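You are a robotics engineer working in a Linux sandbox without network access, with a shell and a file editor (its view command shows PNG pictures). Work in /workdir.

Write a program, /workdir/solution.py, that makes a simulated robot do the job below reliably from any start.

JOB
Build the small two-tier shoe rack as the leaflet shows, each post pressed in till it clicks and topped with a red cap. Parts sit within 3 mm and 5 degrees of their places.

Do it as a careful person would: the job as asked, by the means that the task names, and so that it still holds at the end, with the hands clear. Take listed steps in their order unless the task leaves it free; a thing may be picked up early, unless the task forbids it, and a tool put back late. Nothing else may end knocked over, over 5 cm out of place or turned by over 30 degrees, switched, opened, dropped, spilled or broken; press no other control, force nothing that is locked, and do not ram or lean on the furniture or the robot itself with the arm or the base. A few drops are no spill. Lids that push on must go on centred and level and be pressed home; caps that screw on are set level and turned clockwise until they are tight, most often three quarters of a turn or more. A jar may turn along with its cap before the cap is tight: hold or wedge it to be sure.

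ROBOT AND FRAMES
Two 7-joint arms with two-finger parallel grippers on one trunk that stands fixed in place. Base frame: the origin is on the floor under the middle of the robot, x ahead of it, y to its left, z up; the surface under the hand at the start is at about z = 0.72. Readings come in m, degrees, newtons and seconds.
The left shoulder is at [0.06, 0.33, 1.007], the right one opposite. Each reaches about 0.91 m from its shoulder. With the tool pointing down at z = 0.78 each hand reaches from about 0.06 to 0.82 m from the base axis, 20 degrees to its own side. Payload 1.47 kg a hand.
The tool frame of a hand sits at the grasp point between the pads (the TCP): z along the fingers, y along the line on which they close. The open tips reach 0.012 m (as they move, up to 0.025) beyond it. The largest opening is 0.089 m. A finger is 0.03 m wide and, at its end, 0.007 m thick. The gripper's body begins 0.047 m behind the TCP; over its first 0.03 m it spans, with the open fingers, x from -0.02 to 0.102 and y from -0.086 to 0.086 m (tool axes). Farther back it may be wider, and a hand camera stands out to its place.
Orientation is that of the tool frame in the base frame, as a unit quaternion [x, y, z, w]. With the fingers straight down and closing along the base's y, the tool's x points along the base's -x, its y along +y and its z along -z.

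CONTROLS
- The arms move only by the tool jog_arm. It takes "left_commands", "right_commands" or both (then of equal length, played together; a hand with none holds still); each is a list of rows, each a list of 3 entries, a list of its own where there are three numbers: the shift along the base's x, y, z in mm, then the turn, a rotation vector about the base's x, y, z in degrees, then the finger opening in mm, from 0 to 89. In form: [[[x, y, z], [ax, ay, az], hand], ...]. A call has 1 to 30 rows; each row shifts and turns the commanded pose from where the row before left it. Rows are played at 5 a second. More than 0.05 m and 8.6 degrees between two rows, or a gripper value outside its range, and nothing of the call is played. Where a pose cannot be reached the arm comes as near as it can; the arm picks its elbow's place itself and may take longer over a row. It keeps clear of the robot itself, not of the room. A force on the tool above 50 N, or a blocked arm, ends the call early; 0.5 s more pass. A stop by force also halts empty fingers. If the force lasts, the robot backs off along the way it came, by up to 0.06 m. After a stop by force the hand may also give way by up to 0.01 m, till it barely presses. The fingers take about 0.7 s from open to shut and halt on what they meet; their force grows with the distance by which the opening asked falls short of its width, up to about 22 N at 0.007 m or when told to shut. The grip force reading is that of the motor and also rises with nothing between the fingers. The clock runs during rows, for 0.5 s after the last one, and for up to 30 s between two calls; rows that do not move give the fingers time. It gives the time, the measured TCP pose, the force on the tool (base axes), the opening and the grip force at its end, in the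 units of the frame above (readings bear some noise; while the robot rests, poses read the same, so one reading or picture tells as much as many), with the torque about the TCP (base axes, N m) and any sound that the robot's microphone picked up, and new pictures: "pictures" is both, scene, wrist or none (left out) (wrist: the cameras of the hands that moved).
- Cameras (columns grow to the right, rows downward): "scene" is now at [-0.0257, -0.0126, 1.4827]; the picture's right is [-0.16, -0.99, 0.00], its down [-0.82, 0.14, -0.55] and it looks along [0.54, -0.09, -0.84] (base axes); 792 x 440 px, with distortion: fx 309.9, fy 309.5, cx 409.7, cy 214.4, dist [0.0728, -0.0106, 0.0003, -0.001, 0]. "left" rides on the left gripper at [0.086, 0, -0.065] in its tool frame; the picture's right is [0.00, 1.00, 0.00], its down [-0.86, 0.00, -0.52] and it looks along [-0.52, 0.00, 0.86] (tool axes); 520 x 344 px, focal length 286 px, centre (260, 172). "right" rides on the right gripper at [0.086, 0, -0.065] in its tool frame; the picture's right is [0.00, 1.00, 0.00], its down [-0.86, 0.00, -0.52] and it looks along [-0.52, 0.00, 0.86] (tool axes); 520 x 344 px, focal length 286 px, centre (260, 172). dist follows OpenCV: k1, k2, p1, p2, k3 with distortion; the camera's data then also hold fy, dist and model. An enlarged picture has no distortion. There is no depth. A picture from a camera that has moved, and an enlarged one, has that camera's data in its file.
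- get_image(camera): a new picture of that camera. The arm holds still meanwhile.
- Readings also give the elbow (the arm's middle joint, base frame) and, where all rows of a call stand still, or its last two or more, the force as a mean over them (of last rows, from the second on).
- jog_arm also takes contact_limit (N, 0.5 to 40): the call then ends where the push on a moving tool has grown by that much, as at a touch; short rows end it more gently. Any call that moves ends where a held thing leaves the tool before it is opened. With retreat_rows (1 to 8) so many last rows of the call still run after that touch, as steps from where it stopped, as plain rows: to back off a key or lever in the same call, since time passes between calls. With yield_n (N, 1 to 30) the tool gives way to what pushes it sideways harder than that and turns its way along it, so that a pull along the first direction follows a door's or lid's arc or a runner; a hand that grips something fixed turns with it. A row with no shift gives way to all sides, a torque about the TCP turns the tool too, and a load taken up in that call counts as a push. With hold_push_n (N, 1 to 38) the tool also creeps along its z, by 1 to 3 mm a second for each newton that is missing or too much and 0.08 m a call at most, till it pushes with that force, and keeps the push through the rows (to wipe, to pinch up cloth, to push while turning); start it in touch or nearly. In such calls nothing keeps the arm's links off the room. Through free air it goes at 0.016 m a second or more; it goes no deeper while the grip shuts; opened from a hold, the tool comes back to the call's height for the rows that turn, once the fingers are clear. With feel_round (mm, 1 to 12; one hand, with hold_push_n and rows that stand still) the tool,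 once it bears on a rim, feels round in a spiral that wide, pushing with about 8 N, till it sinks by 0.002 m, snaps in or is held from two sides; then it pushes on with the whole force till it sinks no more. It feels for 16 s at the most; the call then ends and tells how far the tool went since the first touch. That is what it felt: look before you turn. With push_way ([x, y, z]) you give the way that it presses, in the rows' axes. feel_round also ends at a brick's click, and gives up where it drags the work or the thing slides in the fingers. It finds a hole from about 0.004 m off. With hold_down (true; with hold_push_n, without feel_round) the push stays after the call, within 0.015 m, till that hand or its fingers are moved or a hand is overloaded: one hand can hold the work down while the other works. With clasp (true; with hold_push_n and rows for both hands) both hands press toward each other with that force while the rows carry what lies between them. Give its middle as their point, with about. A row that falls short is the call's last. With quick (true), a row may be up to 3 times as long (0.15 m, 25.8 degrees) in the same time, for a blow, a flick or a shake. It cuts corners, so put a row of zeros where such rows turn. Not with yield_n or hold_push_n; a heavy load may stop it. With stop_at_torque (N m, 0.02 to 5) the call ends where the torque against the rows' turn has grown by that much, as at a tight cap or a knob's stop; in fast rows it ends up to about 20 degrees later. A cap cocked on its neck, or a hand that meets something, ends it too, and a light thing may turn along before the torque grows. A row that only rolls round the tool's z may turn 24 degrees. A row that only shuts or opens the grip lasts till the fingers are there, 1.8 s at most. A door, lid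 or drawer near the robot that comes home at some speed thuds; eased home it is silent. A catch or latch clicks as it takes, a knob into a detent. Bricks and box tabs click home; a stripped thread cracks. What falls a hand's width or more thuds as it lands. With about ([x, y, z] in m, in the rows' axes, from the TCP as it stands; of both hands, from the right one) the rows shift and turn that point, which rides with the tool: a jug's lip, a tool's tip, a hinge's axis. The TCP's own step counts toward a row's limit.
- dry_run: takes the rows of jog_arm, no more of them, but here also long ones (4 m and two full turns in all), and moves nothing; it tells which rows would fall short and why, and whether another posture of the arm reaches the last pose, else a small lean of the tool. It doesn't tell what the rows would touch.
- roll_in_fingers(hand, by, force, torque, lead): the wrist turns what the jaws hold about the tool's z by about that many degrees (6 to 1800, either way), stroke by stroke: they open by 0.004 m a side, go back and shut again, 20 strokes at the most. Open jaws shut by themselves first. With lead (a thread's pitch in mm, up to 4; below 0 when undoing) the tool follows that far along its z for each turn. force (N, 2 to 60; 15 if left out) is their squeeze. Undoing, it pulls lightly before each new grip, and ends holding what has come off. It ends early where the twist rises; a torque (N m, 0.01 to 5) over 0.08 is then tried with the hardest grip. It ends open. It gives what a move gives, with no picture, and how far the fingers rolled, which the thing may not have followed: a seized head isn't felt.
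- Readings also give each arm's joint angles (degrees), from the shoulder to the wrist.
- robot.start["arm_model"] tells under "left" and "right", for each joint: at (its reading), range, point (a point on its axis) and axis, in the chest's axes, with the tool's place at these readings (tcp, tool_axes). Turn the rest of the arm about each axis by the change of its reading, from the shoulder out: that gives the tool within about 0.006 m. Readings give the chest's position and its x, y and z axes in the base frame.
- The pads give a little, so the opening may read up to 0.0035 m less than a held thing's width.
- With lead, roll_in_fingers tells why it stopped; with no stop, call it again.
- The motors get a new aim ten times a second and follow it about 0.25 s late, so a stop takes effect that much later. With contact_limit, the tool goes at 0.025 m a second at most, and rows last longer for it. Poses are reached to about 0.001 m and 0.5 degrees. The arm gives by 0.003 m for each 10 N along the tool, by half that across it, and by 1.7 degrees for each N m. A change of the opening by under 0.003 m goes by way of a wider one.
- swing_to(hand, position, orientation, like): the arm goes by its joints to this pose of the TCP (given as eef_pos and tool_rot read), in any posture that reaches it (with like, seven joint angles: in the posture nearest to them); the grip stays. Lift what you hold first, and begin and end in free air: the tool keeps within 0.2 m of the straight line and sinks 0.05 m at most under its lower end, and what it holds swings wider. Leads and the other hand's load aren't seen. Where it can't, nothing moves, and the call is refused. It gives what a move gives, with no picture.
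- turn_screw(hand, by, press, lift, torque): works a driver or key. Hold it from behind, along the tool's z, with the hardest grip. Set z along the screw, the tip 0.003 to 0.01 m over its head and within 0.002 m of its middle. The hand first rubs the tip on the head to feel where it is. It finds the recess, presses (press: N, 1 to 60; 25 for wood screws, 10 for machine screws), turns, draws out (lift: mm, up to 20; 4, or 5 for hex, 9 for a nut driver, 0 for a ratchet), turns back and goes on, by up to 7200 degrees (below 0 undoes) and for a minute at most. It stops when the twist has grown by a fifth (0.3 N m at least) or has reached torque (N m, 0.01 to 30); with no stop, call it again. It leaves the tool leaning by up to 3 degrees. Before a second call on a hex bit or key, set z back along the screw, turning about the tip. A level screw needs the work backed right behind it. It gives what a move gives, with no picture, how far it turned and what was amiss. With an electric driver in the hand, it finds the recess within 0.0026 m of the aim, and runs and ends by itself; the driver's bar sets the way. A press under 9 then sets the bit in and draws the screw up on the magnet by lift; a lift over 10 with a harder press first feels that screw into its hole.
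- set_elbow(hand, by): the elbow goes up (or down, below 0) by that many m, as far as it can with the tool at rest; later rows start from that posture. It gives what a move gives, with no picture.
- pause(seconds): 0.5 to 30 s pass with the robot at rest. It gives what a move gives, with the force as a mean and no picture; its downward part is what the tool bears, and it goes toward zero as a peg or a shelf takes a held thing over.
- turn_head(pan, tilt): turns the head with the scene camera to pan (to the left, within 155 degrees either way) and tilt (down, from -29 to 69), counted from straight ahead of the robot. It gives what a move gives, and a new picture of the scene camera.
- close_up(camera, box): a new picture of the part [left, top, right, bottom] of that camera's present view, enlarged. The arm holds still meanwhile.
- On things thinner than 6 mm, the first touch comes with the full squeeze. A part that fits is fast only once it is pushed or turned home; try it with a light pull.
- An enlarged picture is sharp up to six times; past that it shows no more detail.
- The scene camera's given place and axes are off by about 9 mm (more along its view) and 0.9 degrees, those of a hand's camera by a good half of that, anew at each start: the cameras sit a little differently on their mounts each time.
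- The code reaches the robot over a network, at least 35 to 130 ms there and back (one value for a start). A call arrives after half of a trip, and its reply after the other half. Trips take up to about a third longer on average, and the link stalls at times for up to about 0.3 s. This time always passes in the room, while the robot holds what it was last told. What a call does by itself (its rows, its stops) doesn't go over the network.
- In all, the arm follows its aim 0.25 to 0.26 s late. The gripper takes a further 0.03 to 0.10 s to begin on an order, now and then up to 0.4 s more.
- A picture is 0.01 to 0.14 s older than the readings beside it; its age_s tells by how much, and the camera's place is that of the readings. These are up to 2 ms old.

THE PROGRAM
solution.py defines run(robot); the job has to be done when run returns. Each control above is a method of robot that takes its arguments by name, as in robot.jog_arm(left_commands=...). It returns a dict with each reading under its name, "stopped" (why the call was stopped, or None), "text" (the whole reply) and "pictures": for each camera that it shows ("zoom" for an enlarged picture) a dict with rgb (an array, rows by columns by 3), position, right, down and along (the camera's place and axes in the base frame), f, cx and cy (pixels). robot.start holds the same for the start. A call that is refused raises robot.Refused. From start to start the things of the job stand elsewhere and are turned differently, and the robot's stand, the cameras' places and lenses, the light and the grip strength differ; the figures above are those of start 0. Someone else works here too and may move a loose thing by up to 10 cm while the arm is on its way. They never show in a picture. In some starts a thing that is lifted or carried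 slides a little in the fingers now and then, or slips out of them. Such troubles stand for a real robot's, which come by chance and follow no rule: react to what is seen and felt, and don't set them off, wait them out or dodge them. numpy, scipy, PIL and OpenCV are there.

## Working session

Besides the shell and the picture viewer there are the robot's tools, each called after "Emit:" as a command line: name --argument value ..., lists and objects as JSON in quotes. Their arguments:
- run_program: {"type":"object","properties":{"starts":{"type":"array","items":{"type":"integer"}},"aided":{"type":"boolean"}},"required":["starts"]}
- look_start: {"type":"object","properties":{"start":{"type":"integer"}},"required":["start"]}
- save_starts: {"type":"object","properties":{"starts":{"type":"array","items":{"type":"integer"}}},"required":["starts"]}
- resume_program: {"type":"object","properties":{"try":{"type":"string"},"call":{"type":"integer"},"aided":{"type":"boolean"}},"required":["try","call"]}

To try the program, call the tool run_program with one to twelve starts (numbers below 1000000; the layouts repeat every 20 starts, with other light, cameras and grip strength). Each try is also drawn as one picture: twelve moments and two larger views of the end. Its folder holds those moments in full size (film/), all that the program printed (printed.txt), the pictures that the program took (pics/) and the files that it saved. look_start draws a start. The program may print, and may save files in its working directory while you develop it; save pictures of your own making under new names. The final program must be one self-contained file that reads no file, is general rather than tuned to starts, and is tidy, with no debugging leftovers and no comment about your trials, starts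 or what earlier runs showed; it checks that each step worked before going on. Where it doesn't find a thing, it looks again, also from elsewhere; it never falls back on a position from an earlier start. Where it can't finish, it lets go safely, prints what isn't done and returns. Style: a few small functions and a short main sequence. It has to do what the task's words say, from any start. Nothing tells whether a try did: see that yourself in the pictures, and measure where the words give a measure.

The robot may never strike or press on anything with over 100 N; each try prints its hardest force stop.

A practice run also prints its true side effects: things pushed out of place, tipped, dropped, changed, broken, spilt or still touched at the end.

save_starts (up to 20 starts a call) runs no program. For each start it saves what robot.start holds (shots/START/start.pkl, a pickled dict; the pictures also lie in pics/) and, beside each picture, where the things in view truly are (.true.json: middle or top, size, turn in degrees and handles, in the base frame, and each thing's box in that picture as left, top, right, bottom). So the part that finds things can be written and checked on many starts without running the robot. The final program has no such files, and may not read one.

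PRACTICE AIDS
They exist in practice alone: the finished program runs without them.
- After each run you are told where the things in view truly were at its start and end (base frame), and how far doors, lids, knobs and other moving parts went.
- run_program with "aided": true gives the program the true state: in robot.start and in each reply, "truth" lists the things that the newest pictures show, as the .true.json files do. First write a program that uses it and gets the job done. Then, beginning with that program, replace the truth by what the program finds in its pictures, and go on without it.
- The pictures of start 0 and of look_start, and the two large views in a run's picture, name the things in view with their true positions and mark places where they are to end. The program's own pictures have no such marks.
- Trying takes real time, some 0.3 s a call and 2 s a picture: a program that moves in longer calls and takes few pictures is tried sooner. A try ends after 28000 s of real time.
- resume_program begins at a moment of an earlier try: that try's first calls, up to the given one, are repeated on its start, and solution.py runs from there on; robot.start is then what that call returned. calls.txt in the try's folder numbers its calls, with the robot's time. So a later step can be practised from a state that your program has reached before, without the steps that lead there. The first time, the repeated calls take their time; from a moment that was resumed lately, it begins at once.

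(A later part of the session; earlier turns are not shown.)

```bash
cd /workdir && cat src/3_*.py src/4_*.py
```

```text
# ---------------------------------------------------------------- the arms

SIDES = {"left": 1, "right": -1}
DOWN = pose(turn=180 * Y)
HAND_CAMERA = pose_of_axes((0.086, 0, -0.065), Y, (-0.856, 0, -0.517), (-0.517, 0, 0.856))
UPPER_ARM, FOREARM, WRIST_OFFSET, TOOL_LENGTH = 0.2977, 0.3511, 0.076, 0.247
WIDE_OPEN = 0.089
REST_JOINTS = [-20, -30, -28, 127, -14, 80, 18]


def tool_turn(yaw, tilt=0):
    """Fingers down, turned about the vertical, then tilted towards the camera's side."""
    return pose(turn=yaw * Z) @ DOWN @ pose(turn=tilt * Y)


def finger_boxes(opening):
    """The fingers as boxes in the tool's frame, each as its x, y and z ranges."""
    gap, tip = opening / 2, 0.025 - 0.013 * (opening / WIDE_OPEN) ** 3
    steps = [(0.015, 0.008, tip - 0.02, tip), (0.015, 0.02, -0.03, tip - 0.02),
             (0.02, 0.042, -0.06, tip - 0.04)]
    return [((-half, half), sorted((s * gap, s * (gap + thick))), (top, end))
            for half, thick, top, end in steps for s in (-1, 1)]


def hand_boxes(opening):
    return finger_boxes(opening) + [((-0.025, 0.025), (-0.066, 0.066), (-0.1, -0.045)),
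                                    ((-0.043, 0.043), (-0.058, 0.058), (-0.3, -0.1)),
                                    ((-0.062, -0.03), (-0.02, 0.02), (-0.15, -0.08)),
                                    ((0.03, 0.107), (-0.025, 0.025), (-0.125, -0.044))]


def box_gaps(frames, boxes, balls):
    """For each frame, the least gap between its boxes and the balls."""
    boxes = np.array(boxes, np.float32)
    local = abs(apply(inv(frames), balls[:, :3]).astype(np.float32)[:, :, None] - boxes.mean(2))
    beyond = local - np.ptp(boxes, axis=2) / 2
    gaps = norm(np.maximum(beyond, 0), axis=-1) + np.minimum(beyond.max(-1), 0)
    return (gaps.min(2) - balls[:, 3]).min(1)


class Rig:
    """The robot, its latest readings, and how its cameras truly sit on their mounts."""

    def __init__(self, robot):
        self.robot = robot
        self.readings = dict(robot.start)
        self.pictures = dict(robot.start["pictures"])
        self.mounts = {camera: pose() for camera in ("scene", *SIDES)}
        self.hands = [Hand(self, side) for side in SIDES]
        self.sounds = []

    def call(self, control, **arguments):
        reply = getattr(self.robot, control)(**arguments)
        self.readings.update(reply)
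        self.pictures.update(reply.get("pictures") or {})
        self.sounds.append(str(reply.get("heard", "")))
        return reply

    def view(self, camera, points):
        """A new picture, enlarged as far as it can be with these points in it."""
        whole = dict(self.pictures[camera])
        if camera in SIDES:
            frame = self.hand(camera).pose @ HAND_CAMERA
            whole.update(zip(("right", "down", "along", "position"), frame[:3].T))
        wide = View(whole, self.mounts[camera])
        pixels = np.clip(wide.project(np.asarray(points)), 0, wide.size)
        half = np.clip(np.max((np.ptp(pixels, axis=0) + 16) / wide.size), 1 / 6, 1) * wide.size / 2
        middle = np.clip((pixels.min(0) + pixels.max(0)) / 2, half, wide.size - half)
        corners = np.round([*(middle - half), *(middle + half)], 1).tolist()
        view = View(self.call("close_up", camera=camera, box=corners)["pictures"]["zoom"],
                    self.mounts[camera])
        view.camera = camera
        hands = [self.hand(camera)] if camera in SIDES else self.hands
        view.covered = view.mask_of([b for hand in hands for b in hand.bodies(camera in SIDES)], 3)
        return view

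    def hand(self, side):
        return next(hand for hand in self.hands if hand.side == side)


class Hand:
    """One arm: its geometry and its plain moves."""

    def __init__(self, rig, side):
        self.rig, self.side, self.sign = rig, side, SIDES[side]
        chest = pose_of_axes(rig.readings["chest position"], *rig.readings["chest axes"])
        self.shoulder = apply(chest, [rig.readings["arm_model"][side]["point"][0]])[0]
        self.rest = shifted(tool_turn(180 + 60 * self.sign), (0.25, 0.62 * self.sign, 1.05))
        self.asked = WIDE_OPEN

    def reading(self, name):
        return np.array(self.rig.readings[f"{self.side}_{name}"])

    @property
    def pose(self):
        turn = Rotation.from_quat(self.reading("tool_rot")).as_rotvec(degrees=True)
        return pose(self.reading("eef_pos"), turn)

    def bodies(self, fingers_only):
        opening = float(self.reading("opening"))
        boxes = finger_boxes(opening) if fingers_only else hand_boxes(opening)
        bodies = [apply(self.pose, box(*ranges)) for ranges in boxes]
        if not fingers_only:
            cube, wrist = box(*[(-0.055, 0.055)] * 3), self.posture(self.pose)[0]
            bodies.append(np.vstack([cube + wrist, cube + self.reading("elbow")]))
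        return bodies

    def posture(self, tools):
        """For tool poses: the wrist's place, the reach to spare, and the last joint's twist."""
        along = tools[..., :3, 2]
        flange = tools[..., :3, 3] - TOOL_LENGTH * along
        level = unit((flange - self.shoulder) * (1, 1, 0))
        outward = unit(level - dot(level, along)[..., None] * along)
        wrist = flange - WRIST_OFFSET * outward
        spare = UPPER_ARM + FOREARM - norm(wrist - self.shoulder, axis=-1)
        twist = np.arctan2(dot(outward, tools[..., :3, 1]), dot(outward, tools[..., :3, 0]))
        return wrist, spare, np.degrees(twist)

    def route(self, targets, step=0.04):
        """The poses from here through the targets, turning the way that the wrist allows."""
        poses, twist = [self.pose], self.sign * self.reading("joint angles")[6]
        for end in targets:
            start, turn = poses[-1], turn_between(poses[-1], end)

            def leg(count, spin):
                shares = np.linspace(0, 1, count + 1)[:, None]
                turns = (Rotation.from_rotvec(shares * spin * Z, degrees=True)
                         * Rotation.from_rotvec(shares * turn, degrees=True))
                frames = np.tile(start, (count + 1, 1, 1))
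                frames[:, :3, :3] = turns.as_matrix() @ start[:3, :3]
                return shifted(frames, shares * (end[:3, 3] - start[:3, 3]))

            twists = np.unwrap(self.posture(leg(24, 0))[2], period=360)
            twist += twists[-1] - twists[0]
            spin = -360 * np.sign(twist) if abs(twist) > 184 else 0
            twist += spin
            fine = leg(24, spin)
            angle = sum(norm(turn_between(a, b)) for a, b in zip(fine, fine[1:]))
            poses += list(leg(int(max(distance(start, end) / step, angle / 7.5)) + 1, spin)[1:])
        return np.array(poses)

    def play(self, rows, **limits):
        """Plays rows of (shift, turn). Tells whether they all ran."""
        rows = [[(1000 * np.array(shift)).tolist(), np.array(turn, float).tolist(), 1000 * self.asked]
                for shift, turn in rows]
        return not any(self.rig.call("jog_arm", **{f"{self.side}_commands": rows[k:k + 30]},
                                     **limits)["stopped"] for k in range(0, len(rows), 30))

    def move(self, *targets, step=0.04):
        """Goes through the targets. Tells whether it arrived."""
        poses = self.route(targets, step)
        self.play([(b[:3, 3] - a[:3, 3], turn_between(a, b)) for a, b in zip(poses, poses[1:])])
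        return distance(self.pose, poses[-1]) < 0.012 and norm(turn_between(self.pose, poses[-1])) < 4

    def settle(self, target):
        """Goes to a pose near by and takes out what error is left."""
        self.move(target, step=0.02)
        for _ in range(3):
            now = self.pose
            shift, turn = target[:3, 3] - now[:3, 3], turn_between(now, target)
            if norm(shift) < 0.0006 and norm(turn) < 0.2:
                return
            self.move(shifted(pose(turn=0.7 * turn) @ shifted(now, -now[:3, 3]),
                              now[:3, 3] + 0.7 * shift))
        if distance(self.pose, target) > 0.004:
            raise Setback("the hand did not get where it should")

    def lower(self, drop, force, step):
        """Goes straight down until it feels this force. Tells whether it got all the way."""
        count = int(drop / step) + 1
        return self.play([(-drop / count * Z, 0 * Z)] * count, contact_limit=force)

    def press(self, force, **feeling):
        self.play([(0 * Z, 0 * Z)] * 6, hold_push_n=force, push_way=[0, 0, -1], **feeling)

    def fingers(self, opening):
        self.asked = opening
        self.play([(0 * Z, 0 * Z)] * 2)

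    def holds(self, kind):
        return kind.width - 0.0035 < self.reading("opening") < 2 * kind.radius + 0.0035

    def unfold(self):
        """Swings to the resting pose, with the elbow up and the wrist untwisted."""
        if abs(self.reading("joint angles") - REST_JOINTS).max() > 15:
            self.rig.call("swing_to", hand=self.side, position=self.rest[:3, 3].tolist(),
                          orientation=Rotation.from_matrix(self.rest[:3, :3]).as_quat().tolist(),
                          like=REST_JOINTS)


# ---------------------------------------------------------------- what is where

BOARD_HEIGHT = 0.731
FLAT_SLACK = (0.01, 0.01, 0.0002, 0.05, 0.05, 3)
LYING = [pose(turn=yaw * Z) for yaw in range(0, 180, 2)]


class Bench:
    """The rack as far as it is built, the loose parts and the leaflet."""

    def __init__(self, rig):
        self.rig = rig
        self.rack = None     # the lower tier's pose
        self.origin = None   # its pose when first seen
        self.leaflet = None
        self.built = []      # (kind, index of its seat)
        self.loose = []
        self.refuted = []    # finds that a close look did not bear out

    @property
    def board(self):
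        return self.rack[2, 3]

    def open_seats(self, kind):
        return [k for k in range(len(kind.seats)) if (kind, k) not in self.built]

    def next_seat(self):
        """The first open seat in the leaflet's order, as (kind, index), or None."""
        return next(((kind, k) for kind in STEPS for k in self.open_seats(kind)), None)

    def built_parts(self):
        return [Part(kind, self.rack @ kind.seats[k]) for kind, k in self.built]

    def rack_shape(self):
        shape = Shape(list(TIER.pieces), list(TIER.blanks))
        for kind, k in self.built:
            bodies = shape.pieces if kind in (POST, RAIL) else shape.blanks
            bodies += Part(kind, kind.seats[k]).bodies()
        return shape

    def rack_bodies(self):
        shape = self.rack_shape()
        return [apply(self.rack, body) for body in shape.pieces + shape.blanks]

    def leaflet_bodies(self):
        return [] if self.leaflet is None else [apply(self.leaflet, LEAFLET.pieces[0])]

    def note_clutter(self, view, but=None, rack=True):
        """Marks where other known things show in the view."""
        bodies = [body for part in self.loose if part is not but for body in part.bodies()]
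        view.cluttered = view.mask_of(bodies + (self.rack_bodies() if rack else []), 1)
        return view

    def balls(self, but=None):
        """Everything that a hand must keep clear of."""
        tier = [chain((-0.108, y, 0.012), (0.108, y, 0.012), 0.013) for y in (-0.14, 0.14)]
        tier += [chain((x, -0.13, 0.013), (x, 0.13, 0.013), 0.006, 0.02) for x in NOTCHES]
        tier += [[(x, y, 0.03, 0.013)] for x, y in CORNERS]
        groups = [(self.rack, np.vstack(tier))]
        if self.leaflet is not None:
            groups += [(self.leaflet, chain((0.005, -0.205, z), (0.005, 0.205, z), 0.016, 0.03))
                       for z in np.linspace(0.01, 0.29, 10)]
        balls = [np.column_stack([apply(frame, b[:, :3]), b[:, 3]]) for frame, b in groups]
        return np.vstack(balls + [part.balls() for part in self.built_parts() + self.loose
                                  if part is not but])

    def area(self, sideways=(-0.62, 0.56)):
        """The corners of the space in which parts may lie, or of a stretch of it."""
        return apply(self.origin, np.vstack([box((-0.27, 0.34), sideways, (0,)),
                                             box((0.2,), np.clip(sideways, -0.42, 0.2), (0.17,))]))

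    def find_rack(self, view, middles):
        """Finds the lower tier in a view by its two dark bars."""
        height = middles[0, 2] - 0.012
        bars = [bar if bar[0, 0] > 0 else bar @ HALF_TURN
                for bar in stick_guesses(RAIL, view, middles, LYING, 8)]
        guesses = [shifted(bar @ pose(0.14 * side * Y), (height - bar[2, 3]) * Z)
                   for bar in bars for side in (-1, 1)]
        frame, share = best_fit(self.rack_shape(), guesses, [view], (0.01, 0.01, 0.01, 1, 1, 3))
        if share > 0.55:
            self.rack = pose((*frame[:2, 3], height), np.degrees(np.arctan2(*frame[1::-1, 0])) * Z)
        return share > 0.55

    def follow_rack(self, views):
        """Updates the rack's pose, in case it was moved. The first view is the scene camera's."""
        starts = [self.rack @ pose((x, y, 0)) for x, y in product((0, 0.012, -0.012), repeat=2)]
        frame, share = best_fit(self.rack_shape(), starts, views, FLAT_SLACK)
        if share > 0.55:
            self.rack = frame
            return share
        views[0].cluttered = views[0].mask([])
        if not self.find_rack(views[0], grid(self.rack[:2, 3], 0.2, 0.32, self.board + 0.012)):
            raise Setback("the rack is not to be seen")
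        self.rack = fit(self.rack_shape(), self.rack, views, FLAT_SLACK)
        return support(self.rack_shape(), self.rack, views)

    def calibrate(self, views, mount_slack, rack_slack, reaches):
        """Fits the rack's pose and the mounts of the cameras named in mount_slack together."""
        cameras = list(mount_slack)

        def mount(values, camera):
            change = values[6 + 6 * cameras.index(camera):] if camera in cameras else np.zeros(6)
            return self.rig.mounts[camera] @ nudge(change)

        def model(values):
            rack = self.rack @ nudge(values)
            return [inv(view.given @ mount(values, view.camera)) @ rack for view in views]

        slack = np.concatenate([rack_slack] + [np.repeat(mount_slack[c], 3) for c in cameras])
        values = align(self.rack_shape(), views, model, slack, reaches)
        self.rack = self.rack @ nudge(values)
        self.rig.mounts = {camera: mount(values, camera) for camera in self.rig.mounts}
        for view in views:
            view.pose = view.given @ self.rig.mounts[view.camera]
        return min(support(self.rack_shape(), self.rack, [view]) for view in views)

    def find_leaflet(self, view):
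        """Finds the leaflet that leans behind the rack."""
        starts = [self.rack @ pose((x, y, -0.011), yaw * Z) @ pose(turn=27 * Y)
                  for yaw, x, y in product((0, 9, -9), (0.19, 0.15, 0.23),
                                           (0, -0.04, 0.04, -0.08, 0.08, -0.12, 0.12))]
        frame, share = best_fit(LEAFLET, starts, [view], (0.03, 0.03, 0.001, 0.1, 2, 6), 0.9,
                                reaches=(0.03, 0.015, 0.008, 0.004, 0.002))
        self.leaflet = frame if share > 0.3 else starts[0]

    def survey(self, view):
        """Checks the loose parts that the view should show, and searches it for the missing ones."""
        view.covered |= view.mask_of(self.leaflet_bodies(), 1)
        for part in list(self.loose) if view.camera == "scene" else []:
            if self.note_clutter(view, but=part).shows(part.spine()):
                part.pose = fit(part.shape, part.pose, [view], FLAT_SLACK)
                if belief(part, view) < 0.6:
                    self.loose.remove(part)
        searches = [(POST, [UPRIGHT], 0), (RAIL, LYING, 0), (ROD, LYING, 0), (CAP, [UPRIGHT], 0),
                    (POST, LYING, 1), (ROD, LYING, 1)]
        for kind, stances, level in searches:
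            while self.missing(kind) > 0:
                if not self.find_parts(kind, self.note_clutter(view), stances, kind.heights[level]):
                    break

    def missing(self, kind):
        return len(self.open_seats(kind)) - len(self.loose_parts(kind))

    def loose_parts(self, kind):
        return [part for part in self.loose if part.kind is kind]

    def find_parts(self, kind, view, stances, height):
        """Adds the parts of a kind that fit the view well. Tells whether there were any."""
        low, high = self.area().min(0)[:2], self.area().max(0)[:2]
        if kind is CAP:
            view.covered |= view.mask_of([body for part in self.built_parts() if part.kind is CAP
                                          for body in part.bodies()], 4)
            guesses = [shifted(UPRIGHT, spot) for spot in red_guesses(view, self.board + height)
                       if (low < spot[:2]).all() and (spot[:2] < high).all()]
        else:
            middles = grid((low + high) / 2, *(high - low) / 2, self.board + height)
            middles = middles[sample(view.covered, view.project(middles), 1) == 0]
            guesses = stick_guesses(kind, view, middles, stances, 16)
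        parts = [refit(Part(kind, guess), [view], self.board)[0] for guess in guesses]
        count = len(self.loose)
        for part in sorted(parts, key=lambda part: -belief(part, view)):
            doubts = sum(other.kind is kind and distance(other.pose, part.pose) < 0.015
                         for other in self.refuted)
            if (self.missing(kind) > 0 and doubts < 2 and not self.collides(part)
                    and belief(part, self.note_clutter(view)) > 0.5):
                self.loose.append(part)
        return len(self.loose) > count

    def seated(self, kind, seat, views):
        """How well the views bear out that a seat is filled."""
        built, self.built = self.built, [entry for entry in self.built if entry != (kind, seat)]
        views = [self.note_clutter(view, rack=kind is not CAP) for view in views]
        self.built = built
        frame = fit(kind.shape, self.rack @ kind.seats[seat], views, (0.0003,) * 3 + (0.2,) * 3,
                    reaches=(0.002, 0.0012))
        return support(kind.shape, frame, views)

    def collides(self, part):
        """Whether the part would lie within another one."""
        mine, others = part.balls(), self.balls(but=part)
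        gaps = norm(mine[:, None, :3] - others[:, :3], axis=-1) - mine[:, None, 3] - others[:, 3]
        return gaps.min() < -0.008
```

```bash
cd /workdir && cat src/5_*.py
```

```text
# ---------------------------------------------------------------- choosing grasps and ways

TRAVEL_HEIGHT = 0.215  # of the lowest point of a hand, over the board
SPINS = [pose(turn=angle * X) for angle in range(0, 360, 15)]


def grasps(part, board):
    """Tool poses from which the part can be gripped, each with a cost for being off its middle."""
    kind, axis = part.kind, part.pose[:3, 0]
    yaws, tilts, rolls, shifts = range(0, 360, 15), (0, 12, 24, -12, -24), (0,), (0,)
    if abs(axis[2]) < 0.7:
        yaws = np.degrees(np.arctan2(axis[1], axis[0])) + np.array([0, 180])
        tilts += (36, 44, 52, 60) * (kind in (POST, CAP))
        rolls += (10, -10, 20, -20) * (kind is ROD)
        shifts += (0.02, -0.02) * (kind is RAIL)
    fingers = np.vstack([box(*ranges) for ranges in finger_boxes(kind.opening)[:2]])
    tools, costs = [], []
    for yaw, tilt, roll, shift in product(yaws, tilts, rolls, shifts):
        pinch = apply(part.pose, [(kind.pinch + shift) * X])[0]
        tool = shifted(tool_turn(yaw, tilt) @ pose(turn=roll * X), pinch) @ pose(-0.013 * Z)
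        tips = apply(tool, fingers * (1, 0, 1))[:, 2].min()
        lift = max(pinch[2] - kind.depth - tips, board + 0.002 - apply(tool, fingers)[:, 2].min())
        tools.append(shifted(tool, lift * (Z - tool[:3, 1] * tool[2, 1])))
        costs.append(20 * abs(shift))
    return np.array(tools), np.array(costs)


def centred(grip):
    """A part's pose in the tool's frame once the pads have centred it and squared it up."""
    along, across = unit(grip[:3, 0] * (1, 0, 1)), np.copysign(1, grip[1, 1]) * Y
    return pose_of_axes(grip[:3, 3] * (1, 0, 1), along, across, np.cross(along, across))


def equivalents(kind, frames):
    """The poses in which a part of this kind fills these places equally well."""
    turns = SPINS if kind.round else [pose()]
    if kind is ROD:
        turns = turns + [HALF_TURN @ turn for turn in turns]
    return np.array([frame @ turn for frame in frames for turn in turns])


@dataclass
class Plan:
    cost: float
    hand: Hand
    part: Part
    grasp: np.ndarray


class Planner:
    """Weighs tool poses by reach, tilt, twist and the room around the hand."""

    def __init__(self, bench):
        self.bench = bench
        self.variety = 0  # grows with each setback, so that the next try goes another way
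        self.chance = np.random.default_rng(0)

    def whim(self, count):
        return self.variety * self.chance.random(count)

    def high_enough(self, tools):
        """How far tool poses must rise to pass over the rack."""
        corners = np.vstack([box(*ranges) for ranges in hand_boxes(0.04)])
        return self.bench.board + TRAVEL_HEIGHT - apply(tools, corners)[..., 2].min(-1)

    def ways_out(self, tools, kind, slanted):
        """For each pose, the one just clear of the part's seat, and the one at travel height."""
        clear = shifted(tools, (kind.engage + 0.008) * Z)
        away = tools[..., :3, 2] / np.minimum(tools[..., 2:3, 2], -0.3) if slanted else Z
        return clear, shifted(clear, np.maximum(self.high_enough(clear), 0)[..., None] * away)

    def room(self, hand, tools, opening, balls):
        """The least gap around the hand and the forearm in each pose."""
        boxes = hand_boxes(opening)
        corners = np.vstack([box(*ranges) for ranges in boxes[4:]])
        over_board = apply(tools, corners)[..., 2].min(-1) - self.bench.board - 0.008
        wrist = hand.posture(tools)[0]
        forearm = np.stack([wrist + share * (hand.shoulder + 0.15 * Z - wrist)
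                            for share in (0, 0.12, 0.24)], axis=1)
        tall = balls[balls[:, 2] > self.bench.board + 0.02]
        beside = (norm(forearm[:, :, None] - tall[:, :3], axis=-1) - tall[:, 3]).min((1, 2)) - 0.06
        return np.minimum.reduce([box_gaps(tools, boxes, balls), over_board, beside])

    def costs(self, hand, stages, opening, balls):
        """The cost of each option, given as poses at its stages; infinite where it can't be done."""
        _, spare, twist = hand.posture(stages)
        tilt = np.degrees(np.arccos(np.clip(-stages[0, :, 2, 2], -1, 1)))
        spare, cost = spare.min(0), np.full(stages.shape[1], np.inf)
        fine = (spare > 0.006) & (spare < 0.46) & (tilt < 62)
        if fine.any():
            room = np.min([self.room(hand, tools[fine], opening, balls) for tools in stages], axis=0)
            cost[fine] = np.where(room > -0.005, 2 * np.maximum(1 - room / 0.012, 0) ** 2, np.inf)
        return (cost + tilt / 40 + np.maximum(1 - spare / 0.035, 0) ** 2 - 0.4 * spare + 0.2
                + 0.7 * (twist[0] / 180) ** 6)

    def approaches(self, hand, tools, kind, balls):
        """For each tool pose its cost and the poses on the better way out."""
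        options = []
        for slanted in (False, True):
            clear, high = self.ways_out(tools, kind, slanted)
            stages = np.array([tools, clear, (2 * clear + high) / 3, (clear + 2 * high) / 3, high])
            options.append((self.costs(hand, stages, kind.opening, balls) + 0.05 * slanted, high))
            if options[0][0].min() < 0.6 and len(tools) > 1:
                break
        costs, highs = (np.array(values) for values in zip(*options))
        return costs.min(0), clear, highs[costs.argmin(0), np.arange(len(tools))]

    def landing(self, hand, part, grip, goals, near=None):
        """The best tool pose that puts the part at one of the goals: cost, pose, clear, high."""
        tools = goals @ inv(grip)
        tools = tools[tools[:, 2, 2] < -0.45]
        if not len(tools):
            return np.inf, None, None, None
        costs, clear, high = self.approaches(hand, tools, part.kind, self.bench.balls(but=part))
        if near is not None:
            costs = costs + [norm(turn_between(near, tool)) / 60 for tool in tools]
        best = costs.argmin()
        return costs[best], tools[best], clear[best], high[best]

    def plan(self, parts, goals, hands):
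        """The best way to bring one of the parts to one of the goals, or None."""
        options = []
        for hand, part in product(hands, parts):
            tools, extra = grasps(part, self.bench.board)
            extra = extra + 1.5 * distance(part.pose, goals[0]) + self.whim(len(tools))
            costs = extra + self.approaches(hand, tools, part.kind, self.bench.balls(but=part))[0]
            options += [Plan(cost, hand, part, tool) for cost, tool in zip(costs, tools)
                        if np.isfinite(cost)]
        best, weighed = None, {}
        for option in sorted(options, key=lambda option: option.cost):
            if best and option.cost > best.cost:
                break
            grip = inv(option.grasp) @ option.part.pose
            key = (option.hand, *np.round(grip[:3, 0], 1), *np.round(grip[:3, 3], 2))
            if key not in weighed:
                weighed[key] = self.landing(option.hand, option.part, grip, goals)[0]
            option.cost += weighed[key]
            if option.cost < (best.cost if best else np.inf):
                best = option
        return best

    def viewpoints(self, hand, point, part=None, standoff=0.3, unlike=()):
        """Tool poses at travel height whose camera looks at the point, with their costs."""
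        cameras = np.array([tool_turn(yaw, tilt) @ HAND_CAMERA
                            for yaw in range(0, 360, 30) for tilt in (-12, 0, 15, 30)])
        sight = cameras[:, :3, 2]
        tools = shifted(cameras, point - cameras[:, :3, 3] - standoff * sight) @ inv(HAND_CAMERA)
        tools = shifted(tools, np.maximum(self.high_enough(tools), 0)[:, None] * sight / sight[:, 2:])
        balls = self.bench.balls(part)
        costs = self.costs(hand, tools[None], WIDE_OPEN, balls + (0, 0, 0, 0.01))
        slant = np.degrees(np.arccos(-sight[:, 2]))
        for view in unlike:
            costs += 4 * (sight @ unit(point - view.pose[:3, 3]) > 0.92)
        for weight, length in ((1, standoff + 0.01), (0.5, 0.5)) if part is not None else ():
            line = [((-0.008, 0.008), (-0.008, 0.008), (0, length))]
            costs += weight * (box_gaps(tools @ HAND_CAMERA, line, balls) < 0.004)
        if part is not None and part.kind is POST and part.stands:
            costs += np.maximum(30 - slant, 0) / 8
        elif part is not None and part.kind is CAP or standoff > 0.3:
            costs += slant / 25
        return tools, costs + self.whim(len(tools))

    def way(self, hand, end, load=None):
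        """Targets that bring the hand, and a load given as (part, grip), safely to the end."""
        start, balls = hand.pose, self.bench.balls(but=load and load[0])
        vias = [(*apply(self.bench.rack, [(x, y, 0)])[0, :2], max(start[2, 3], end[2, 3]) + up)
                for up in (0, 0.07, 0.14) for x in (0, -0.2, 0.06) for y in (0, -0.24, 0.24)]
        ways = sorted(([shifted(tool, via - tool[:3, 3]) for tool in (start, end)] + [end]
                       for via in vias),
                      key=lambda way: distance(start, way[0]) + distance(way[0], end))
        best = -np.inf, None
        for way in [[end]] + ways:
            poses = hand.route(way, 0.02)
            gaps = self.room(hand, poses, float(hand.reading("opening")), balls)
            if load:
                kind = load[0].kind
                body = [((-kind.half, kind.half), *[(-kind.radius, kind.radius)] * 2)]
                gaps = np.minimum(gaps, box_gaps(poses @ load[1], body, balls))
            margins = np.minimum(gaps, hand.posture(poses)[1] + 0.012)
            best = max(best, (margins.min(), way), key=lambda option: option[0])
            if best[0] > min(0.018, margins[0] - 0.003, margins[-1] - 0.003):
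                break
        return best[1]
```

```bash
cd /workdir && cat src/6_*.py; cat off.py lg.sh ed.py
```

```text
# ---------------------------------------------------------------- the job

FIRM_GRIP = (0.0007, 0.0002, 0.0015, 0.1, 0.4, 0.1)  # how well a held part's pose is known
SLID_GRIP = (0.008, 0.0003, 0.008, 0.2, 8, 0.2)      # and once it has slid or swung between the pads
ATTEMPTS = 8                                         # setbacks allowed for one seat


class Builder:
    def __init__(self, robot):
        self.rig = Rig(robot)
        self.bench = Bench(self.rig)
        self.planner = Planner(self.bench)
        self.load = None  # (part, its pose in the tool's frame) while one is held

    def travel(self, hand, end):
        """Brings one hand to a pose at travel height, with the other one out of the way."""
        for other in self.rig.hands:
            if other is not hand:
                self.park(other)
        arrived = hand.move(*self.planner.way(hand, end, self.load))
        self.check_load(hand)
        if not arrived:
            raise Setback("the arm was stopped on its way")

    def park(self, hand):
        if distance(hand.pose, hand.rest) > 0.03:
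            rise = self.planner.high_enough(hand.pose)
            if rise > 0.005:
                hand.move(shifted(hand.pose, rise * Z), step=0.02)
            hand.move(*self.planner.way(hand, hand.rest))
            hand.unfold()

    def check_load(self, hand):
        if self.load and not hand.holds(self.load[0].kind):
            name, self.load = self.load[0].kind.name, None
            raise Setback(f"a {name} is not in the fingers")

    def rack_view(self, camera, extra=()):
        corners = apply(self.bench.rack, box((-0.13, 0.13), (-0.165, 0.165), (0, 0.2)))
        return self.bench.note_clutter(self.rig.view(camera, [*corners, *extra]), rack=False)

    def prepare(self):
        """Clears the view, finds the rack and calibrates the three cameras on it."""
        bench, rig = self.bench, self.rig
        for hand in rig.hands:
            here = hand.pose
            hand.move(shifted(here, (min(0.4 - here[0, 3], 0), 0, max(1.07 - here[2, 3], 0))))
            hand.unfold()
        for pan, tilt in ((0, 55), (25, 50), (-25, 50), (0, 40), (0, 66)):
            rig.call("turn_head", pan=pan, tilt=tilt)
            middle = View(rig.pictures["scene"], pose())
            middle = middle.point_at(middle.centre, BOARD_HEIGHT)
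            view = rig.view("scene", box((-0.3, 0.3), (-0.45, 0.45), (0,)) + middle)
            if bench.find_rack(view, grid(middle, 0.33, 0.45, BOARD_HEIGHT + 0.012)):
                break
        else:
            raise Setback("the lower tier was not found")
        bench.origin = bench.rack
        bench.find_leaflet(rig.view("scene", bench.area()))
        views = [self.rack_view("scene")]
        for hand in rig.hands:
            views += self.views_round_rack(hand)
        slack = {"left": (0.005, 0.5), "right": (0.005, 0.5), "scene": (0.01, 1)}
        if bench.calibrate(views, slack, (0.015, 0.015, 0.001, 0.02, 0.02, 2),
                           (0.02, 0.012, 0.008, 0.004, 0.002, 0.0012, 0.0012)) < 0.6:
            raise Setback("the cameras do not agree on the rack")
        bench.origin = bench.rack
        self.park(rig.hands[-1])
        bench.find_leaflet(rig.view("scene", bench.area()))

    def views_round_rack(self, hand):
        """Pictures of the rack from all round, by turns slanted and from above."""
        tools, costs = self.planner.viewpoints(hand, self.bench.rack[:3, 3] + 0.02 * Z)
        twists, tilts = hand.posture(tools)[2], np.degrees(np.arcsin(tools[:, 2, 0]))
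        views = []
        for twist, tilt in ((-130, -12), (-65, 30), (0, -12), (65, 30), (130, -12)):
            self.travel(hand, tools[np.argmin(costs + abs(twists - twist) / 40 + abs(tilts - tilt) / 12)])
            views.append(self.rack_view(hand.side))
        return views

    def look_around(self, kind, thorough):
        """Surveys the bench with the scene camera and, while such parts are missing, the hands'."""
        bench = self.bench
        for hand in self.rig.hands:
            self.park(hand)
        for sideways in ((-0.62, 0.02), (-0.08, 0.56)):
            bench.survey(self.rig.view("scene", bench.area(sideways)))
        for y, x in product((-0.42, -0.22, 0, 0.22, 0.42), (-0.12, 0.08)):
            if not bench.loose_parts(kind) or thorough and bench.missing(kind):
                point = apply(bench.origin, [(x, y, 0)])[0]
                hand = self.face(self.rig.hand("left" if point[1] > 0 else "right"), point,
                                 standoff=0.4)
                if hand:
                    bench.survey(self.rig.view(hand.side, box(*[(-1, 1)] * 3) + point))

    def face(self, preferred, point, near=None, **options):
        """Points a hand's camera at a spot. Gives the hand that did, or None if neither can."""
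        near, choices = preferred.pose if near is None else near, []
        for hand in self.rig.hands:
            tools, costs = self.planner.viewpoints(hand, point, **options)
            costs += [norm(turn_between(near, tool)) / 120 for tool in tools] if hand is preferred else 2
            choices.append((costs.min(), hand, tools[costs.argmin()]))
        cost, hand, tool = min(choices, key=lambda choice: choice[0])
        if np.isfinite(cost):
            hand.asked = WIDE_OPEN
            self.travel(hand, tool)
            return hand
        return None

    def part_view(self, camera, part, margin=0.015):
        corners = np.vstack([part.balls()[:, :3] + shift for shift in box(*[(-1, 1)] * 3)
                             * (part.kind.radius + margin)])
        return self.bench.note_clutter(self.rig.view(camera, corners), but=part)

    def examine(self, plan):
        """Takes a close look at the part from two sides before it is gripped."""
        part, hand, views = plan.part, plan.hand, []
        for _ in range(2):
            hand = self.face(hand, part.pose[:3, 3], plan.grasp, part=part, unlike=views)
            if not hand:
                raise Setback(f"no way to look at a {part.kind.name}")
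            views.append(self.part_view(hand.side, part, 0.025))
        sight = part.pose[:3, 3] - self.rig.pictures["scene"]["position"]
        best = None, 0.62
        for shift in 0.011 * np.array([0 * X, -sight / sight[2], sight / sight[2], X, -X, Y, -Y]):
            seen, share = refit(Part(part.kind, shifted(part.pose, shift)), views, self.bench.board)
            if share > best[1] and max(belief(seen, view) for view in views) > 0.5:
                best = seen, share
            if best[1] > 0.85:
                break
        if best[0]:
            part.pose = best[0].pose
            return
        self.bench.loose.remove(part)
        self.bench.refuted.append(part)
        raise Setback(f"a {part.kind.name} is not where it was")

    def still_there(self, hand, part):
        """A last look from just above the part; a rod's tips are out of sight from there."""
        if part.kind is ROD:
            return True
        views = [self.part_view(hand.side, part)]
        return support(part.shape, fit(part.shape, part.pose, views, (0.001,) * 3 + (0.5,) * 3), views) > 0.3

    def pick(self, plan):
        hand, part, grasp = plan.hand, plan.part, plan.grasp
        kind = part.kind
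        _, (clear,), (high,) = self.planner.approaches(hand, grasp[None], kind,
                                                       self.bench.balls(but=part))
        hand.asked = kind.opening
        self.travel(hand, high)
        above = shifted(grasp, 0.03 * Z)
        hand.move(clear if clear[2, 3] > above[2, 3] else above, step=0.025)
        hand.settle(above)
        if not self.still_there(hand, part):
            hand.move(high, step=0.025)
            raise Setback(f"a {kind.name} has moved")
        if not hand.lower(0.03, force=4, step=0.003):
            hand.move(shifted(hand.pose, 0.001 * Z))
            if hand.pose[2, 3] - grasp[2, 3] > kind.slack:
                hand.move(clear, high, step=0.025)
                raise Setback(f"the fingers met something beside a {kind.name}")
        hand.fingers(0)
        self.bench.loose.remove(part)
        self.load = part, centred(inv(hand.pose) @ part.pose)
        if not hand.holds(kind):
            hand.fingers(kind.opening)
        hand.move(clear, step=0.008)
        hand.move(high, step=0.025)
        self.check_load(hand)

    def measure_load(self, hand):
        """Sees how the part sits in the fingers, and whether the rack has moved."""
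        part, grip = self.load
        kind, tool = part.kind, hand.pose
        part.pose = tool @ grip
        views = [self.rack_view("scene", part.balls()[:, :3] + 0.03 * Z), self.rack_view(hand.side)]
        for view in views:
            view.cluttered |= view.mask_of(part.bodies(), 4)
        self.bench.follow_rack(views)
        views = [self.bench.note_clutter(views[0])]
        if kind is not ROD:
            views.append(self.part_view(hand.side, part))
        pads = tool @ pose(0.013 * Z)
        part.pose, share = best_fit(kind.shape, [part.pose], views, FIRM_GRIP, axes=pads)
        slides = sorted(product((0, 0.012, -0.012, 0.03, -0.03), (0, 0.01), (0, 6, -6, 14, -14)),
                        key=lambda slide: norm(np.multiply(slide, (100, 100, 0.15))))
        starts = [pads @ pose((x, 0, z), swing * Y) @ inv(pads) @ tool @ grip for x, z, swing in slides]
        slid = best_fit(kind.shape, starts[:1 if share > 0.7 else None], views, SLID_GRIP, 0.75, axes=pads)
        if slid[1] > share + 0.12:
            part.pose, share = slid
        self.check_load(hand)
        if share < 0.4:
            raise Setback(f"the {kind.name} in the fingers was not made out")
        self.load = part, inv(tool) @ part.pose

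    def landing(self, hand, frames, near=None):
        part, grip = self.load
        cost, *poses = self.planner.landing(hand, part, grip, equivalents(part.kind, frames), near)
        if not np.isfinite(cost):
            raise Setback(f"the {part.kind.name} cannot be brought to its place as it is held")
        return poses

    def set_in(self, hand, seat):
        """Puts the held part into a seat of the rack and presses it home."""
        kind, bench = self.load[0].kind, self.bench
        in_sight = tool_turn(180) if kind is CAP else None  # the gripper then hides it least
        for attempt in range(4):
            tool, clear, high = self.landing(hand, [bench.rack @ kind.seats[seat]], in_sight)
            aside = (bench.rack[:3, 3] - tool[:3, 3]) * (0, 0.35, 0) * (kind is POST)
            self.travel(hand, shifted(high, aside))
            self.measure_load(hand)
            tool, clear, high = self.landing(hand, [bench.rack @ kind.seats[seat]], hand.pose)
            self.travel(hand, high)
            hand.settle(shifted(tool, (kind.engage + 0.004) * Z))
            self.check_load(hand)
            self.rig.sounds.clear()
            if hand.lower(0.012, force=kind.push - 2, step=0.001):
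                hand.lower(kind.engage - 0.007, force=kind.push - 1, step=0.002)
            if hand.pose[2, 3] - tool[2, 3] > 0.006:
                hand.press(kind.push)
            if hand.pose[2, 3] - tool[2, 3] > 0.006 and attempt > 0:
                hand.press(kind.push, feel_round=3)
            if hand.pose[2, 3] - tool[2, 3] < 0.006 and self.pressed_home(hand, kind, tool):
                self.release(hand, clear, high)
                return
            hand.move(clear, high, step=0.008)
            self.check_load(hand)
        raise Setback(f"a {kind.name} would not go in")

    def pressed_home(self, hand, kind, tool):
        for force in (kind.push, 2 * kind.push):
            hand.press(force)
            clicked = any("snap" in sound or "click" in sound for sound in self.rig.sounds)
            if clicked if kind is POST else hand.pose[2, 3] - tool[2, 3] < 0.0025:
                return True
        return False

    def release(self, hand, clear, high):
        kind, self.load = self.load[0].kind, None
        hand.play([(0.00025 * max(hand.reading("contact_force")[2] - 1, 0) * Z, 0 * Z)])
        hand.fingers(kind.opening)
        hand.move(shifted(hand.pose, (clear[2, 3] - hand.pose[2, 3]) * Z), high, step=0.02)

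    def set_down(self, hand, frames):
        """Lays the held part down on the board, in one of these poses."""
        part, grip = self.load
        tool, clear, high = self.landing(hand, frames)
        self.travel(hand, high)
        hand.move(clear, step=0.02)
        hand.lower(clear[2, 3] - tool[2, 3] + 0.004, force=3, step=0.002)
        self.bench.loose.append(Part(part.kind, hand.pose @ grip))
        self.release(hand, clear, high)

    def free_places(self, part):
        """Poses in which the part could rest on the board beside the rack, the roomiest first."""
        kind, balls = part.kind, self.bench.balls(but=part)
        spots = [(-0.163, y, 90) for y in np.arange(-0.21, 0.22, 0.07)]
        spots += [(x, y, 0) for x in (-0.06, 0) for y in (-0.215, -0.245, -0.275)]
        stances = [pose(), HALF_TURN] + [UPRIGHT] * (kind is CAP)
        height = 0.011 if kind is RAIL else kind.radius
        frames = np.array([self.bench.origin @ pose((x, y, height), yaw * Z) @ stance
                           for x, y, yaw in spots for stance in stances])
        gaps = box_gaps(frames, [((-kind.half, kind.half), *[(-kind.radius, kind.radius)] * 2)], balls)
        return [frames[k] for k in np.argsort(-np.minimum(gaps, 0.04), kind="stable") if gaps[k] > 0.012]

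    def choose(self, kind, seat, parts):
        """A plan that brings one of the parts to the seat, or else to a place on the way there."""
        hands = self.rig.hands
        goals = equivalents(kind, [self.bench.rack @ kind.seats[seat]])
        best = self.planner.plan(parts, goals, hands), None
        cost = best[0].cost if best[0] else np.inf
        for part in parts if cost > 4 else []:
            others, self.bench.loose = self.bench.loose, [p for p in self.bench.loose if p is not part]
            for place in self.free_places(part):
                onward = self.planner.plan([Part(kind, place)], goals, hands)
                first = onward and self.planner.plan([part], equivalents(kind, [place]), hands)
                if first and first.cost + onward.cost + 1 < cost:
                    best, cost = (first, place), first.cost + onward.cost + 1
            self.bench.loose = others
        if best[0] is None:
            self.bench.refuted.clear()
            raise Setback(f"no {kind.name} was found that can be taken")
        return best

    def confirm(self, hand, kind, seat):
        """Looks, from up to three sides, whether a seat is filled; measures the rack anew with it."""
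        bench, entry = self.bench, (kind, seat)
        bench.built += [entry] * (entry not in bench.built)
        point = (bench.rack @ kind.seats[seat])[:3, 3] - 0.04 * Z * (kind is POST)
        for turn in (0, 120, 120):
            hand = self.face(hand, point, pose(turn=turn * Z) @ hand.pose) or hand
            views = [self.rack_view("scene"), self.rack_view(hand.side)]
            if bench.follow_rack(views) > 0.8:
                bench.calibrate(views, {"scene": (0.001, 0.1)}, FLAT_SLACK, (0.002, 0.0012))
            if bench.seated(kind, seat, views) > 0.5:
                return True
        bench.built.remove(entry)
        return False

    def add_part(self, kind, seat):
        """Takes one part a stage further: into its seat or, where need be, to a better place."""
        plan, _ = self.choose(kind, seat, self.bench.loose_parts(kind))
        self.examine(plan)
        plan, stop = self.choose(kind, seat, [plan.part])
        try:
            self.pick(plan)
            if stop is None:
                self.set_in(plan.hand, seat)
                if not self.confirm(plan.hand, kind, seat):
                    raise Setback(f"a {kind.name} does not sit in its place")
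            else:
                self.set_down(plan.hand, [stop])
        finally:
            if self.load:
                self.set_down(plan.hand, self.free_places(self.load[0]))

    def review(self):
        """Checks the record of what is built, closely wherever the scene camera disagrees."""
        bench = self.bench
        for hand in self.rig.hands:
            self.park(hand)
        views = [self.rack_view("scene")]
        bench.follow_rack(views)
        for kind, seat in bench.built + [bench.next_seat()] * bool(bench.next_seat()):
            if (bench.seated(kind, seat, views) > 0.45) != ((kind, seat) in bench.built):
                self.confirm(self.rig.hand("left" if kind.seats[seat][1, 3] > 0 else "right"),
                             kind, seat)

    def fill(self, kind, seat):
        """Works at one seat for as long as it is the next, looking round after each setback."""
        setbacks, stale = 0, seat == 0 or not self.bench.loose_parts(kind)
        while self.bench.next_seat() == (kind, seat):
            self.planner.variety = min(0.3 * setbacks, 1.5)
            try:
                if stale:
                    self.review()
                    if self.bench.next_seat() != (kind, seat):
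                        return
                    self.look_around(kind, thorough=kind is POST or setbacks > 1)
                stale = False
                self.add_part(kind, seat)
            except Setback as setback:
                print(f"Trying again: {setback}.")
                setbacks, stale = setbacks + 1, True
                if setbacks > ATTEMPTS:
                    raise

    def build(self):
        self.prepare()
        for _ in range(2 * sum(len(kind.seats) for kind in STEPS)):
            if not self.bench.next_seat():
                self.review()
            if not self.bench.next_seat():
                return
            self.fill(*self.bench.next_seat())

    def finish(self):
        for hand in self.rig.hands:
            self.park(hand)
        left = [f"{len(self.bench.open_seats(kind))} {kind.name}(s)" for kind in STEPS
                if self.bench.open_seats(kind)]
        print("Not fitted: " + ", ".join(left) if left else "The shoe rack is built.")


def run(robot):
    builder = Builder(robot)
    try:
        builder.build()
    except (Setback, robot.Refused) as reason:
        print(f"Stopped: {reason}.")
    builder.finish()
"""Offline replay helpers."""
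import pickle,sys,time,wrap,rack
from wrap import *
wrap.OUT=sys.stdout; wrap.DIR='/tmp'; install()
class Run:
    def __init__(s,name):
        s.d='/workdir/runs/'+name; s.C=pickle.load(open(s.d+'/calls.pkl','rb'))
    def reply(s,n):
        r=dict(s.C[n][2]); r['pictures']={k:dict(v,rgb=cv2.imread(f'{s.d}/v/{n:03d}_{k}.jpg')[...,::-1].copy()) for k,v in (r.get('pictures') or {}).items()}
        return r
    def at(s,n,state=None):
        """A builder as it was just before call n, whose robot replays the calls from n on."""
        class Rb:
            start=s.reply(0); Refused=RuntimeError; k=n
            def __getattr__(r,name):
                def f(**a):
                    while s.C[r.k][0]!=name: r.k+=1
                    r.k+=1; wrap.N[0]=r.k-1; return s.reply(r.k-1)
                return f
        b=Builder(Rb())
        for i in range(1,n):
            b.rig.readings.update(s.C[i][2])
            if s.C[i][0]=='turn_head': b.rig.pictures.update(s.reply(i)['pictures'])
            if 'truth' in s.C[i][2] and s.C[i][2].get('pictures'): TRUTH['t']=s.C[i][2]['truth']
        restore(b,s.C[state or n][3]); return b
    def view(s,n,b=None):
        b=b or s.at(n); b.rig.robot.k=n; return b.rig.view(s.C[n][1]['camera'],[(0.5,0,.7),(.4,.1,.7)])
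#!/bin/bash
# lg.sh run [all]: the log without the routine lines
cd /workdir; python3 - "$@" <<'F'
import sys,re,glob
for d in sorted(glob.glob('runs/'+sys.argv[1]+'*' if '_' not in sys.argv[1] else 'runs/'+sys.argv[1])):
    print('==',d); L=open(d+'/log.txt').read().split('\n'); out=[]
    lo,hi=(int(sys.argv[2]),int(sys.argv[3])) if len(sys.argv)>3 else (0,-1)
    for l in L:
        if not l.strip(): continue
        try: n=int(l.split()[0])
        except ValueError: out.append(l); continue
        full=lo<=n<=hi
        if hi>0 and not full: continue
        if re.search(r'survey \w+ missing',l) or re.search(r'review$',l): continue
        if not full:
            e=re.search(r'err\[([^]]*)\]',l); e=max(abs(float(x)) for x in e.group(1).split(',')) if e else 0
            f=lambda k:float(re.search(k+r' ([0-9.]+)',l).group(1)) if re.search(k+r' ([0-9.]+)',l) else 1
            if 'PICK' in l and e<1.5 and f('look')>.7 and 'via' not in l: last=l; continue
            if 'picked' in l and f('last')>.6: continue
            if ' held ' in l and 'slid [' in l and e<1.7 and max(float(x) for x in l.split('held')[1].split('slid')[0].split())>.7 and max(abs(float(x)) for x in re.search(r'slid \[([^]]*)\]',l).group(1).split(','))<2.5: continue
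            if ' set ' in l and e<2 and f('conf')>.65 and max(abs(float(x)) for x in re.search(r'rack \[([^]]*)\]',l).group(1).split(','))<3: continue
            if 'short' in l and max(abs(float(x)) for x in re.search(r'\[([^]]*)\]',l).group(1).split(','))<8: continue
            if 'survey' in l and n<42 or ' cal ' in l and e<1 and f('cal')>.8: continue
        out.append(re.sub(r' J\[.*','',l) if 'short' not in l else l)
    print('\n'.join(re.sub(r'\s+',' ',x.replace(', ',','))[:150] for x in out[:int(sys.argv[4]) if len(sys.argv)>4 else 45]))
F
def sub(p,*pairs):
    p='/workdir/'+p; s=open(p).read()
    for a,b in pairs:
        assert a in s,(p,a); s=s.replace(a,b)
    open(p,'w').write(s)
def cut(p,a,b,new):
    p='/workdir/'+p; s=open(p).read(); i=s.index(a); j=s.index(b,i) if b else len(s); open(p,'w').write(s[:i]+new+s[j:])
P1,P2,P3,P4,P5,P6=['src/'+n+'.py' for n in '1_parts 2_vision 3_arms 4_bench 5_plan 6_job'.split()]
```

```bash
cd /workdir && ls runs | tail -12; grep -n -E "rod" runs/011_start9/log.txt | head -12; for s in 1 5 18; do echo == $s; grep -A6 -E "PICK rod" runs/011_start$s/log.txt | grep -E "PICK|held|set |touch" | cut -c1-170; done
```

```text
008_start0
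009_start0
009_start1
009_start9
010_start0
010_start1
010_start5
010_start9
011_start1
011_start18
011_start5
011_start9
4: 38   73 survey scene +rod[590,387] +rod[590,336] +rod[590,287] +rod[590,236] +cap[436,197] missing [0, 0, 0, 0]
44:275  465 PICK rod 0 left 1.18 [590, 286, 747] az0.0 el0 yaw180 tilt-0  look 0.86 err[-0.5, 0.4, -0.1] y0
57:329  578 SETBACK a rod would not go in
58:329  578 SETBACK the rod cannot be brought to its place as it is held
64:334  592 SETBACK a rod is not in the fingers
65:334  592    rod 0 left 1.36 [591, 337, 747] az-0.1 el0 yaw180 tilt-0  look 0.38 err[0.6, 1.1, -0.2] y0
81:363  644 PICK rod 0 left 1.30 [590, 337, 747] az0.0 el0 yaw180 tilt-0  look 0.83 err[-0.2, 0.7, -0.1] y0
92:419  760 SETBACK a rod would not go in
93:419  760 SETBACK the rod cannot be brought to its place as it is held
== 1
245  365 PICK rod 0 left 0.71 [440, 387, 747] az0.2 el0 yaw180 tilt-0  look 0.87 err[-0.4, 0.8, -0.5] y0
256  384   held 0.97 slid [-0.5, 0.0, -0.3] 0.1 err[0.2, 0.6, -0.8] y-90 yaw90 tilt-0 J[38,10,-15,105,2,65,-68]
270  399   set True [0.7, -0.4, 0.1] F[-0.8, 0.5, 4.6] conf 0.81 err[-0.2, 1.6, -0.3] y-90 rack [0.7, -0.1]
274  406 PICK rod 1 left 1.10 [440, 437, 746] az0.2 el0 yaw180 tilt-0  look 0.87 err[-0.4, 0.7, -0.5] y0
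287  425   held 0.94 slid [-0.2, 0.0, 0.6] 0.1 err[0.6, 0.8, 0.3] y-90 yaw90 tilt0 J[38,2,-13,114,0,64,-64]
301  440   set True [0.0, 0.1, 0.2] F[-1.7, 0.6, 4.0] conf 0.76 err[-0.1, 0.3, -0.2] y-90 rack [0.9, -0.3]
305  447 PICK rod 2 left 1.16 [440, 487, 747] az0.2 el0 yaw180 tilt-0  look 0.84 err[-0.4, 0.8, -0.4] y0
318  466   held 1.00 slid [-0.1, 0.0, 0.1] 0.0 err[0.9, 0.2, -1.0] y-90 yaw90 tilt0 roll-15 J[39,-15,-7,135,-13,48,-50]
332  482   set True [0.2, -0.3, -0.3] F[0.8, -0.4, 3.9] conf 0.80 err[0.0, 1.6, -0.1] y-90 rack [1.0, 0.1]
336  488 PICK rod 3 left 1.02 [440, 337, 747] az0.2 el0 yaw180 tilt-0 roll10  look 0.87 err[-0.4, 0.8, -0.4] y0
346  505   held 0.89 slid [-0.4, -0.0, -0.4] -0.0 err[0.1, -0.2, -0.2] y-89 yaw90 tilt0 J[49,-13,-17,130,-4,63,-55]
360  520   set True [0.1, -0.2, 0.6] F[-1.1, 0.3, 4.8] conf 0.81 err[0.4, 0.1, -1.2] y-90 rack [1.4, -0.2]
== 5
286  404 PICK rod 0 left 0.77 [489, 286, 747] az0.2 el0 yaw180 tilt-0  look 0.86 err[-0.6, 0.2, -0.3] y0
299  422   held 0.95 slid [-0.3, -0.0, 0.2] 0.0 err[0.2, 0.6, -0.4] y-90 yaw90 tilt-0 J[24,28,9,79,-4,73,-57]
313  438   set True [1.2, -0.3, -0.3] F[-0.9, 1.2, 4.0] conf 0.67 err[-0.4, 0.5, -0.2] y-90 rack [-0.1, 0.2]
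317  446 PICK rod 1 left 1.14 [489, 336, 747] az0.3 el0 yaw180 tilt-0  look 0.87 err[-0.6, 0.3, -0.3] y0
330  464   held 0.71 slid [0.3, 0.0, 0.6] -0.1 err[-0.2, 0.5, 0.6] y-90 yaw90 tilt-1 roll-15 J[28,11,9,106,-14,52,-46]
336  473     touch 915.1 3
344  482   set True [-0.6, -0.5, 0.9] F[2.2, 1.1, 4.4] conf 0.75 err[0.4, 0.5, -1.1] y-90 rack [-0.4, 0.3]
348  489 PICK rod 2 left 1.20 [489, 387, 747] az0.2 el-0 yaw180 tilt-0  look 0.85 err[-0.7, 0.8, -0.4] y0
361  508   held 1.00 slid [0.3, 0.0, -0.1] 0.0 err[-0.1, 0.5, -0.8] y-90 yaw90 tilt-1 roll-15 J[23,4,16,114,-14,51,-43]
367  516     touch 914.8 3
375  525   set True [-0.6, 0.7, 0.3] F[2.4, 1.1, 3.4] conf 0.78 err[0.2, -0.3, -1.0] y-90 rack [-0.6, 0.5]
379  531 PICK rod 3 left 1.12 [489, 236, 747] az0.2 el0 yaw180 tilt-0 roll10  look 0.83 err[-0.7, 0.3, -0.3] y0
392  550   held 1.00 slid [0.6, -0.0, -1.1] 0.1 err[-0.1, 0.2, -1.0] y-90 yaw90 tilt0 J[27,6,12,110,-1,64,-51]
406  566   set True [0.6, -0.9, 0.5] F[-1.1, -0.1, 3.4] conf 0.72 err[-0.5, 1.3, -1.1] y-90 rack [-0.2, 0.0]
== 18
252  367 PICK rod 0 left 0.77 [490, 286, 746] az0.1 el0 yaw180 tilt-0  look 0.84 err[0.1, -0.4, -0.8] y0
265  386   held 0.81 slid [0.5, 0.0, -0.0] 0.1 err[0.7, 0.0, -1.0] y-90 yaw90 tilt-0 J[24,29,9,78,-5,73,-57]
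279  402   set True [-0.1, -0.4, -0.6] F[-0.6, -0.9, 4.4] conf 0.74 err[-0.3, -0.4, -0.3] y-90 rack [-0.5, 0.4]
283  409 PICK rod 1 left 1.14 [489, 337, 746] az-0.1 el0 yaw180 tilt-0  look 0.83 err[-0.5, 0.8, -0.5] y0
294  426   held 1.00 slid [0.7, -0.0, -0.0] -0.0 err[-0.2, 0.1, -1.4] y-90 yaw90 tilt-0 J[20,21,16,90,-6,70,-54]
308  442   set True [0.6, -1.2, -0.3] F[-1.8, 0.7, 5.3] conf 0.80 err[0.2, 0.7, -0.1] y-90 rack [-0.1, 0.6]
312  449 PICK rod 2 left 1.19 [489, 387, 747] az-0.0 el0 yaw180 tilt-0  look 0.77 err[-1.0, 0.6, -0.5] y0
325  467   held 1.00 slid [0.5, -0.0, -0.4] 0.1 err[-0.3, 0.6, -1.1] y-90 yaw90 tilt-0 roll-15 J[20,4,19,115,-14,51,-44]
332  476     touch 907.4 4
339  483   set True [0.8, -0.8, 0.3] F[-2.2, 1.5, 5.0] conf 0.80 err[0.6, 0.8, -0.3] y-90 rack [0.3, 0.7]
343  490 PICK rod 3 left 1.26 [490, 236, 746] az0.1 el0 yaw180 tilt-0 roll10  look 0.86 err[-0.3, 0.3, -0.6] y0
356  509   held 1.00 slid [-0.1, -0.0, 0.2] -0.2 err[-0.2, 0.5, -1.4] y-90 yaw90 tilt-0 J[25,6,14,109,-2,65,-50]
369  524   set True [-1.0, -0.5, -0.2] F[-0.5, -0.5, 3.8] conf 0.80 err[0.2, 0.7, -1.4] y-90 rack [-0.2, 0.5]
```

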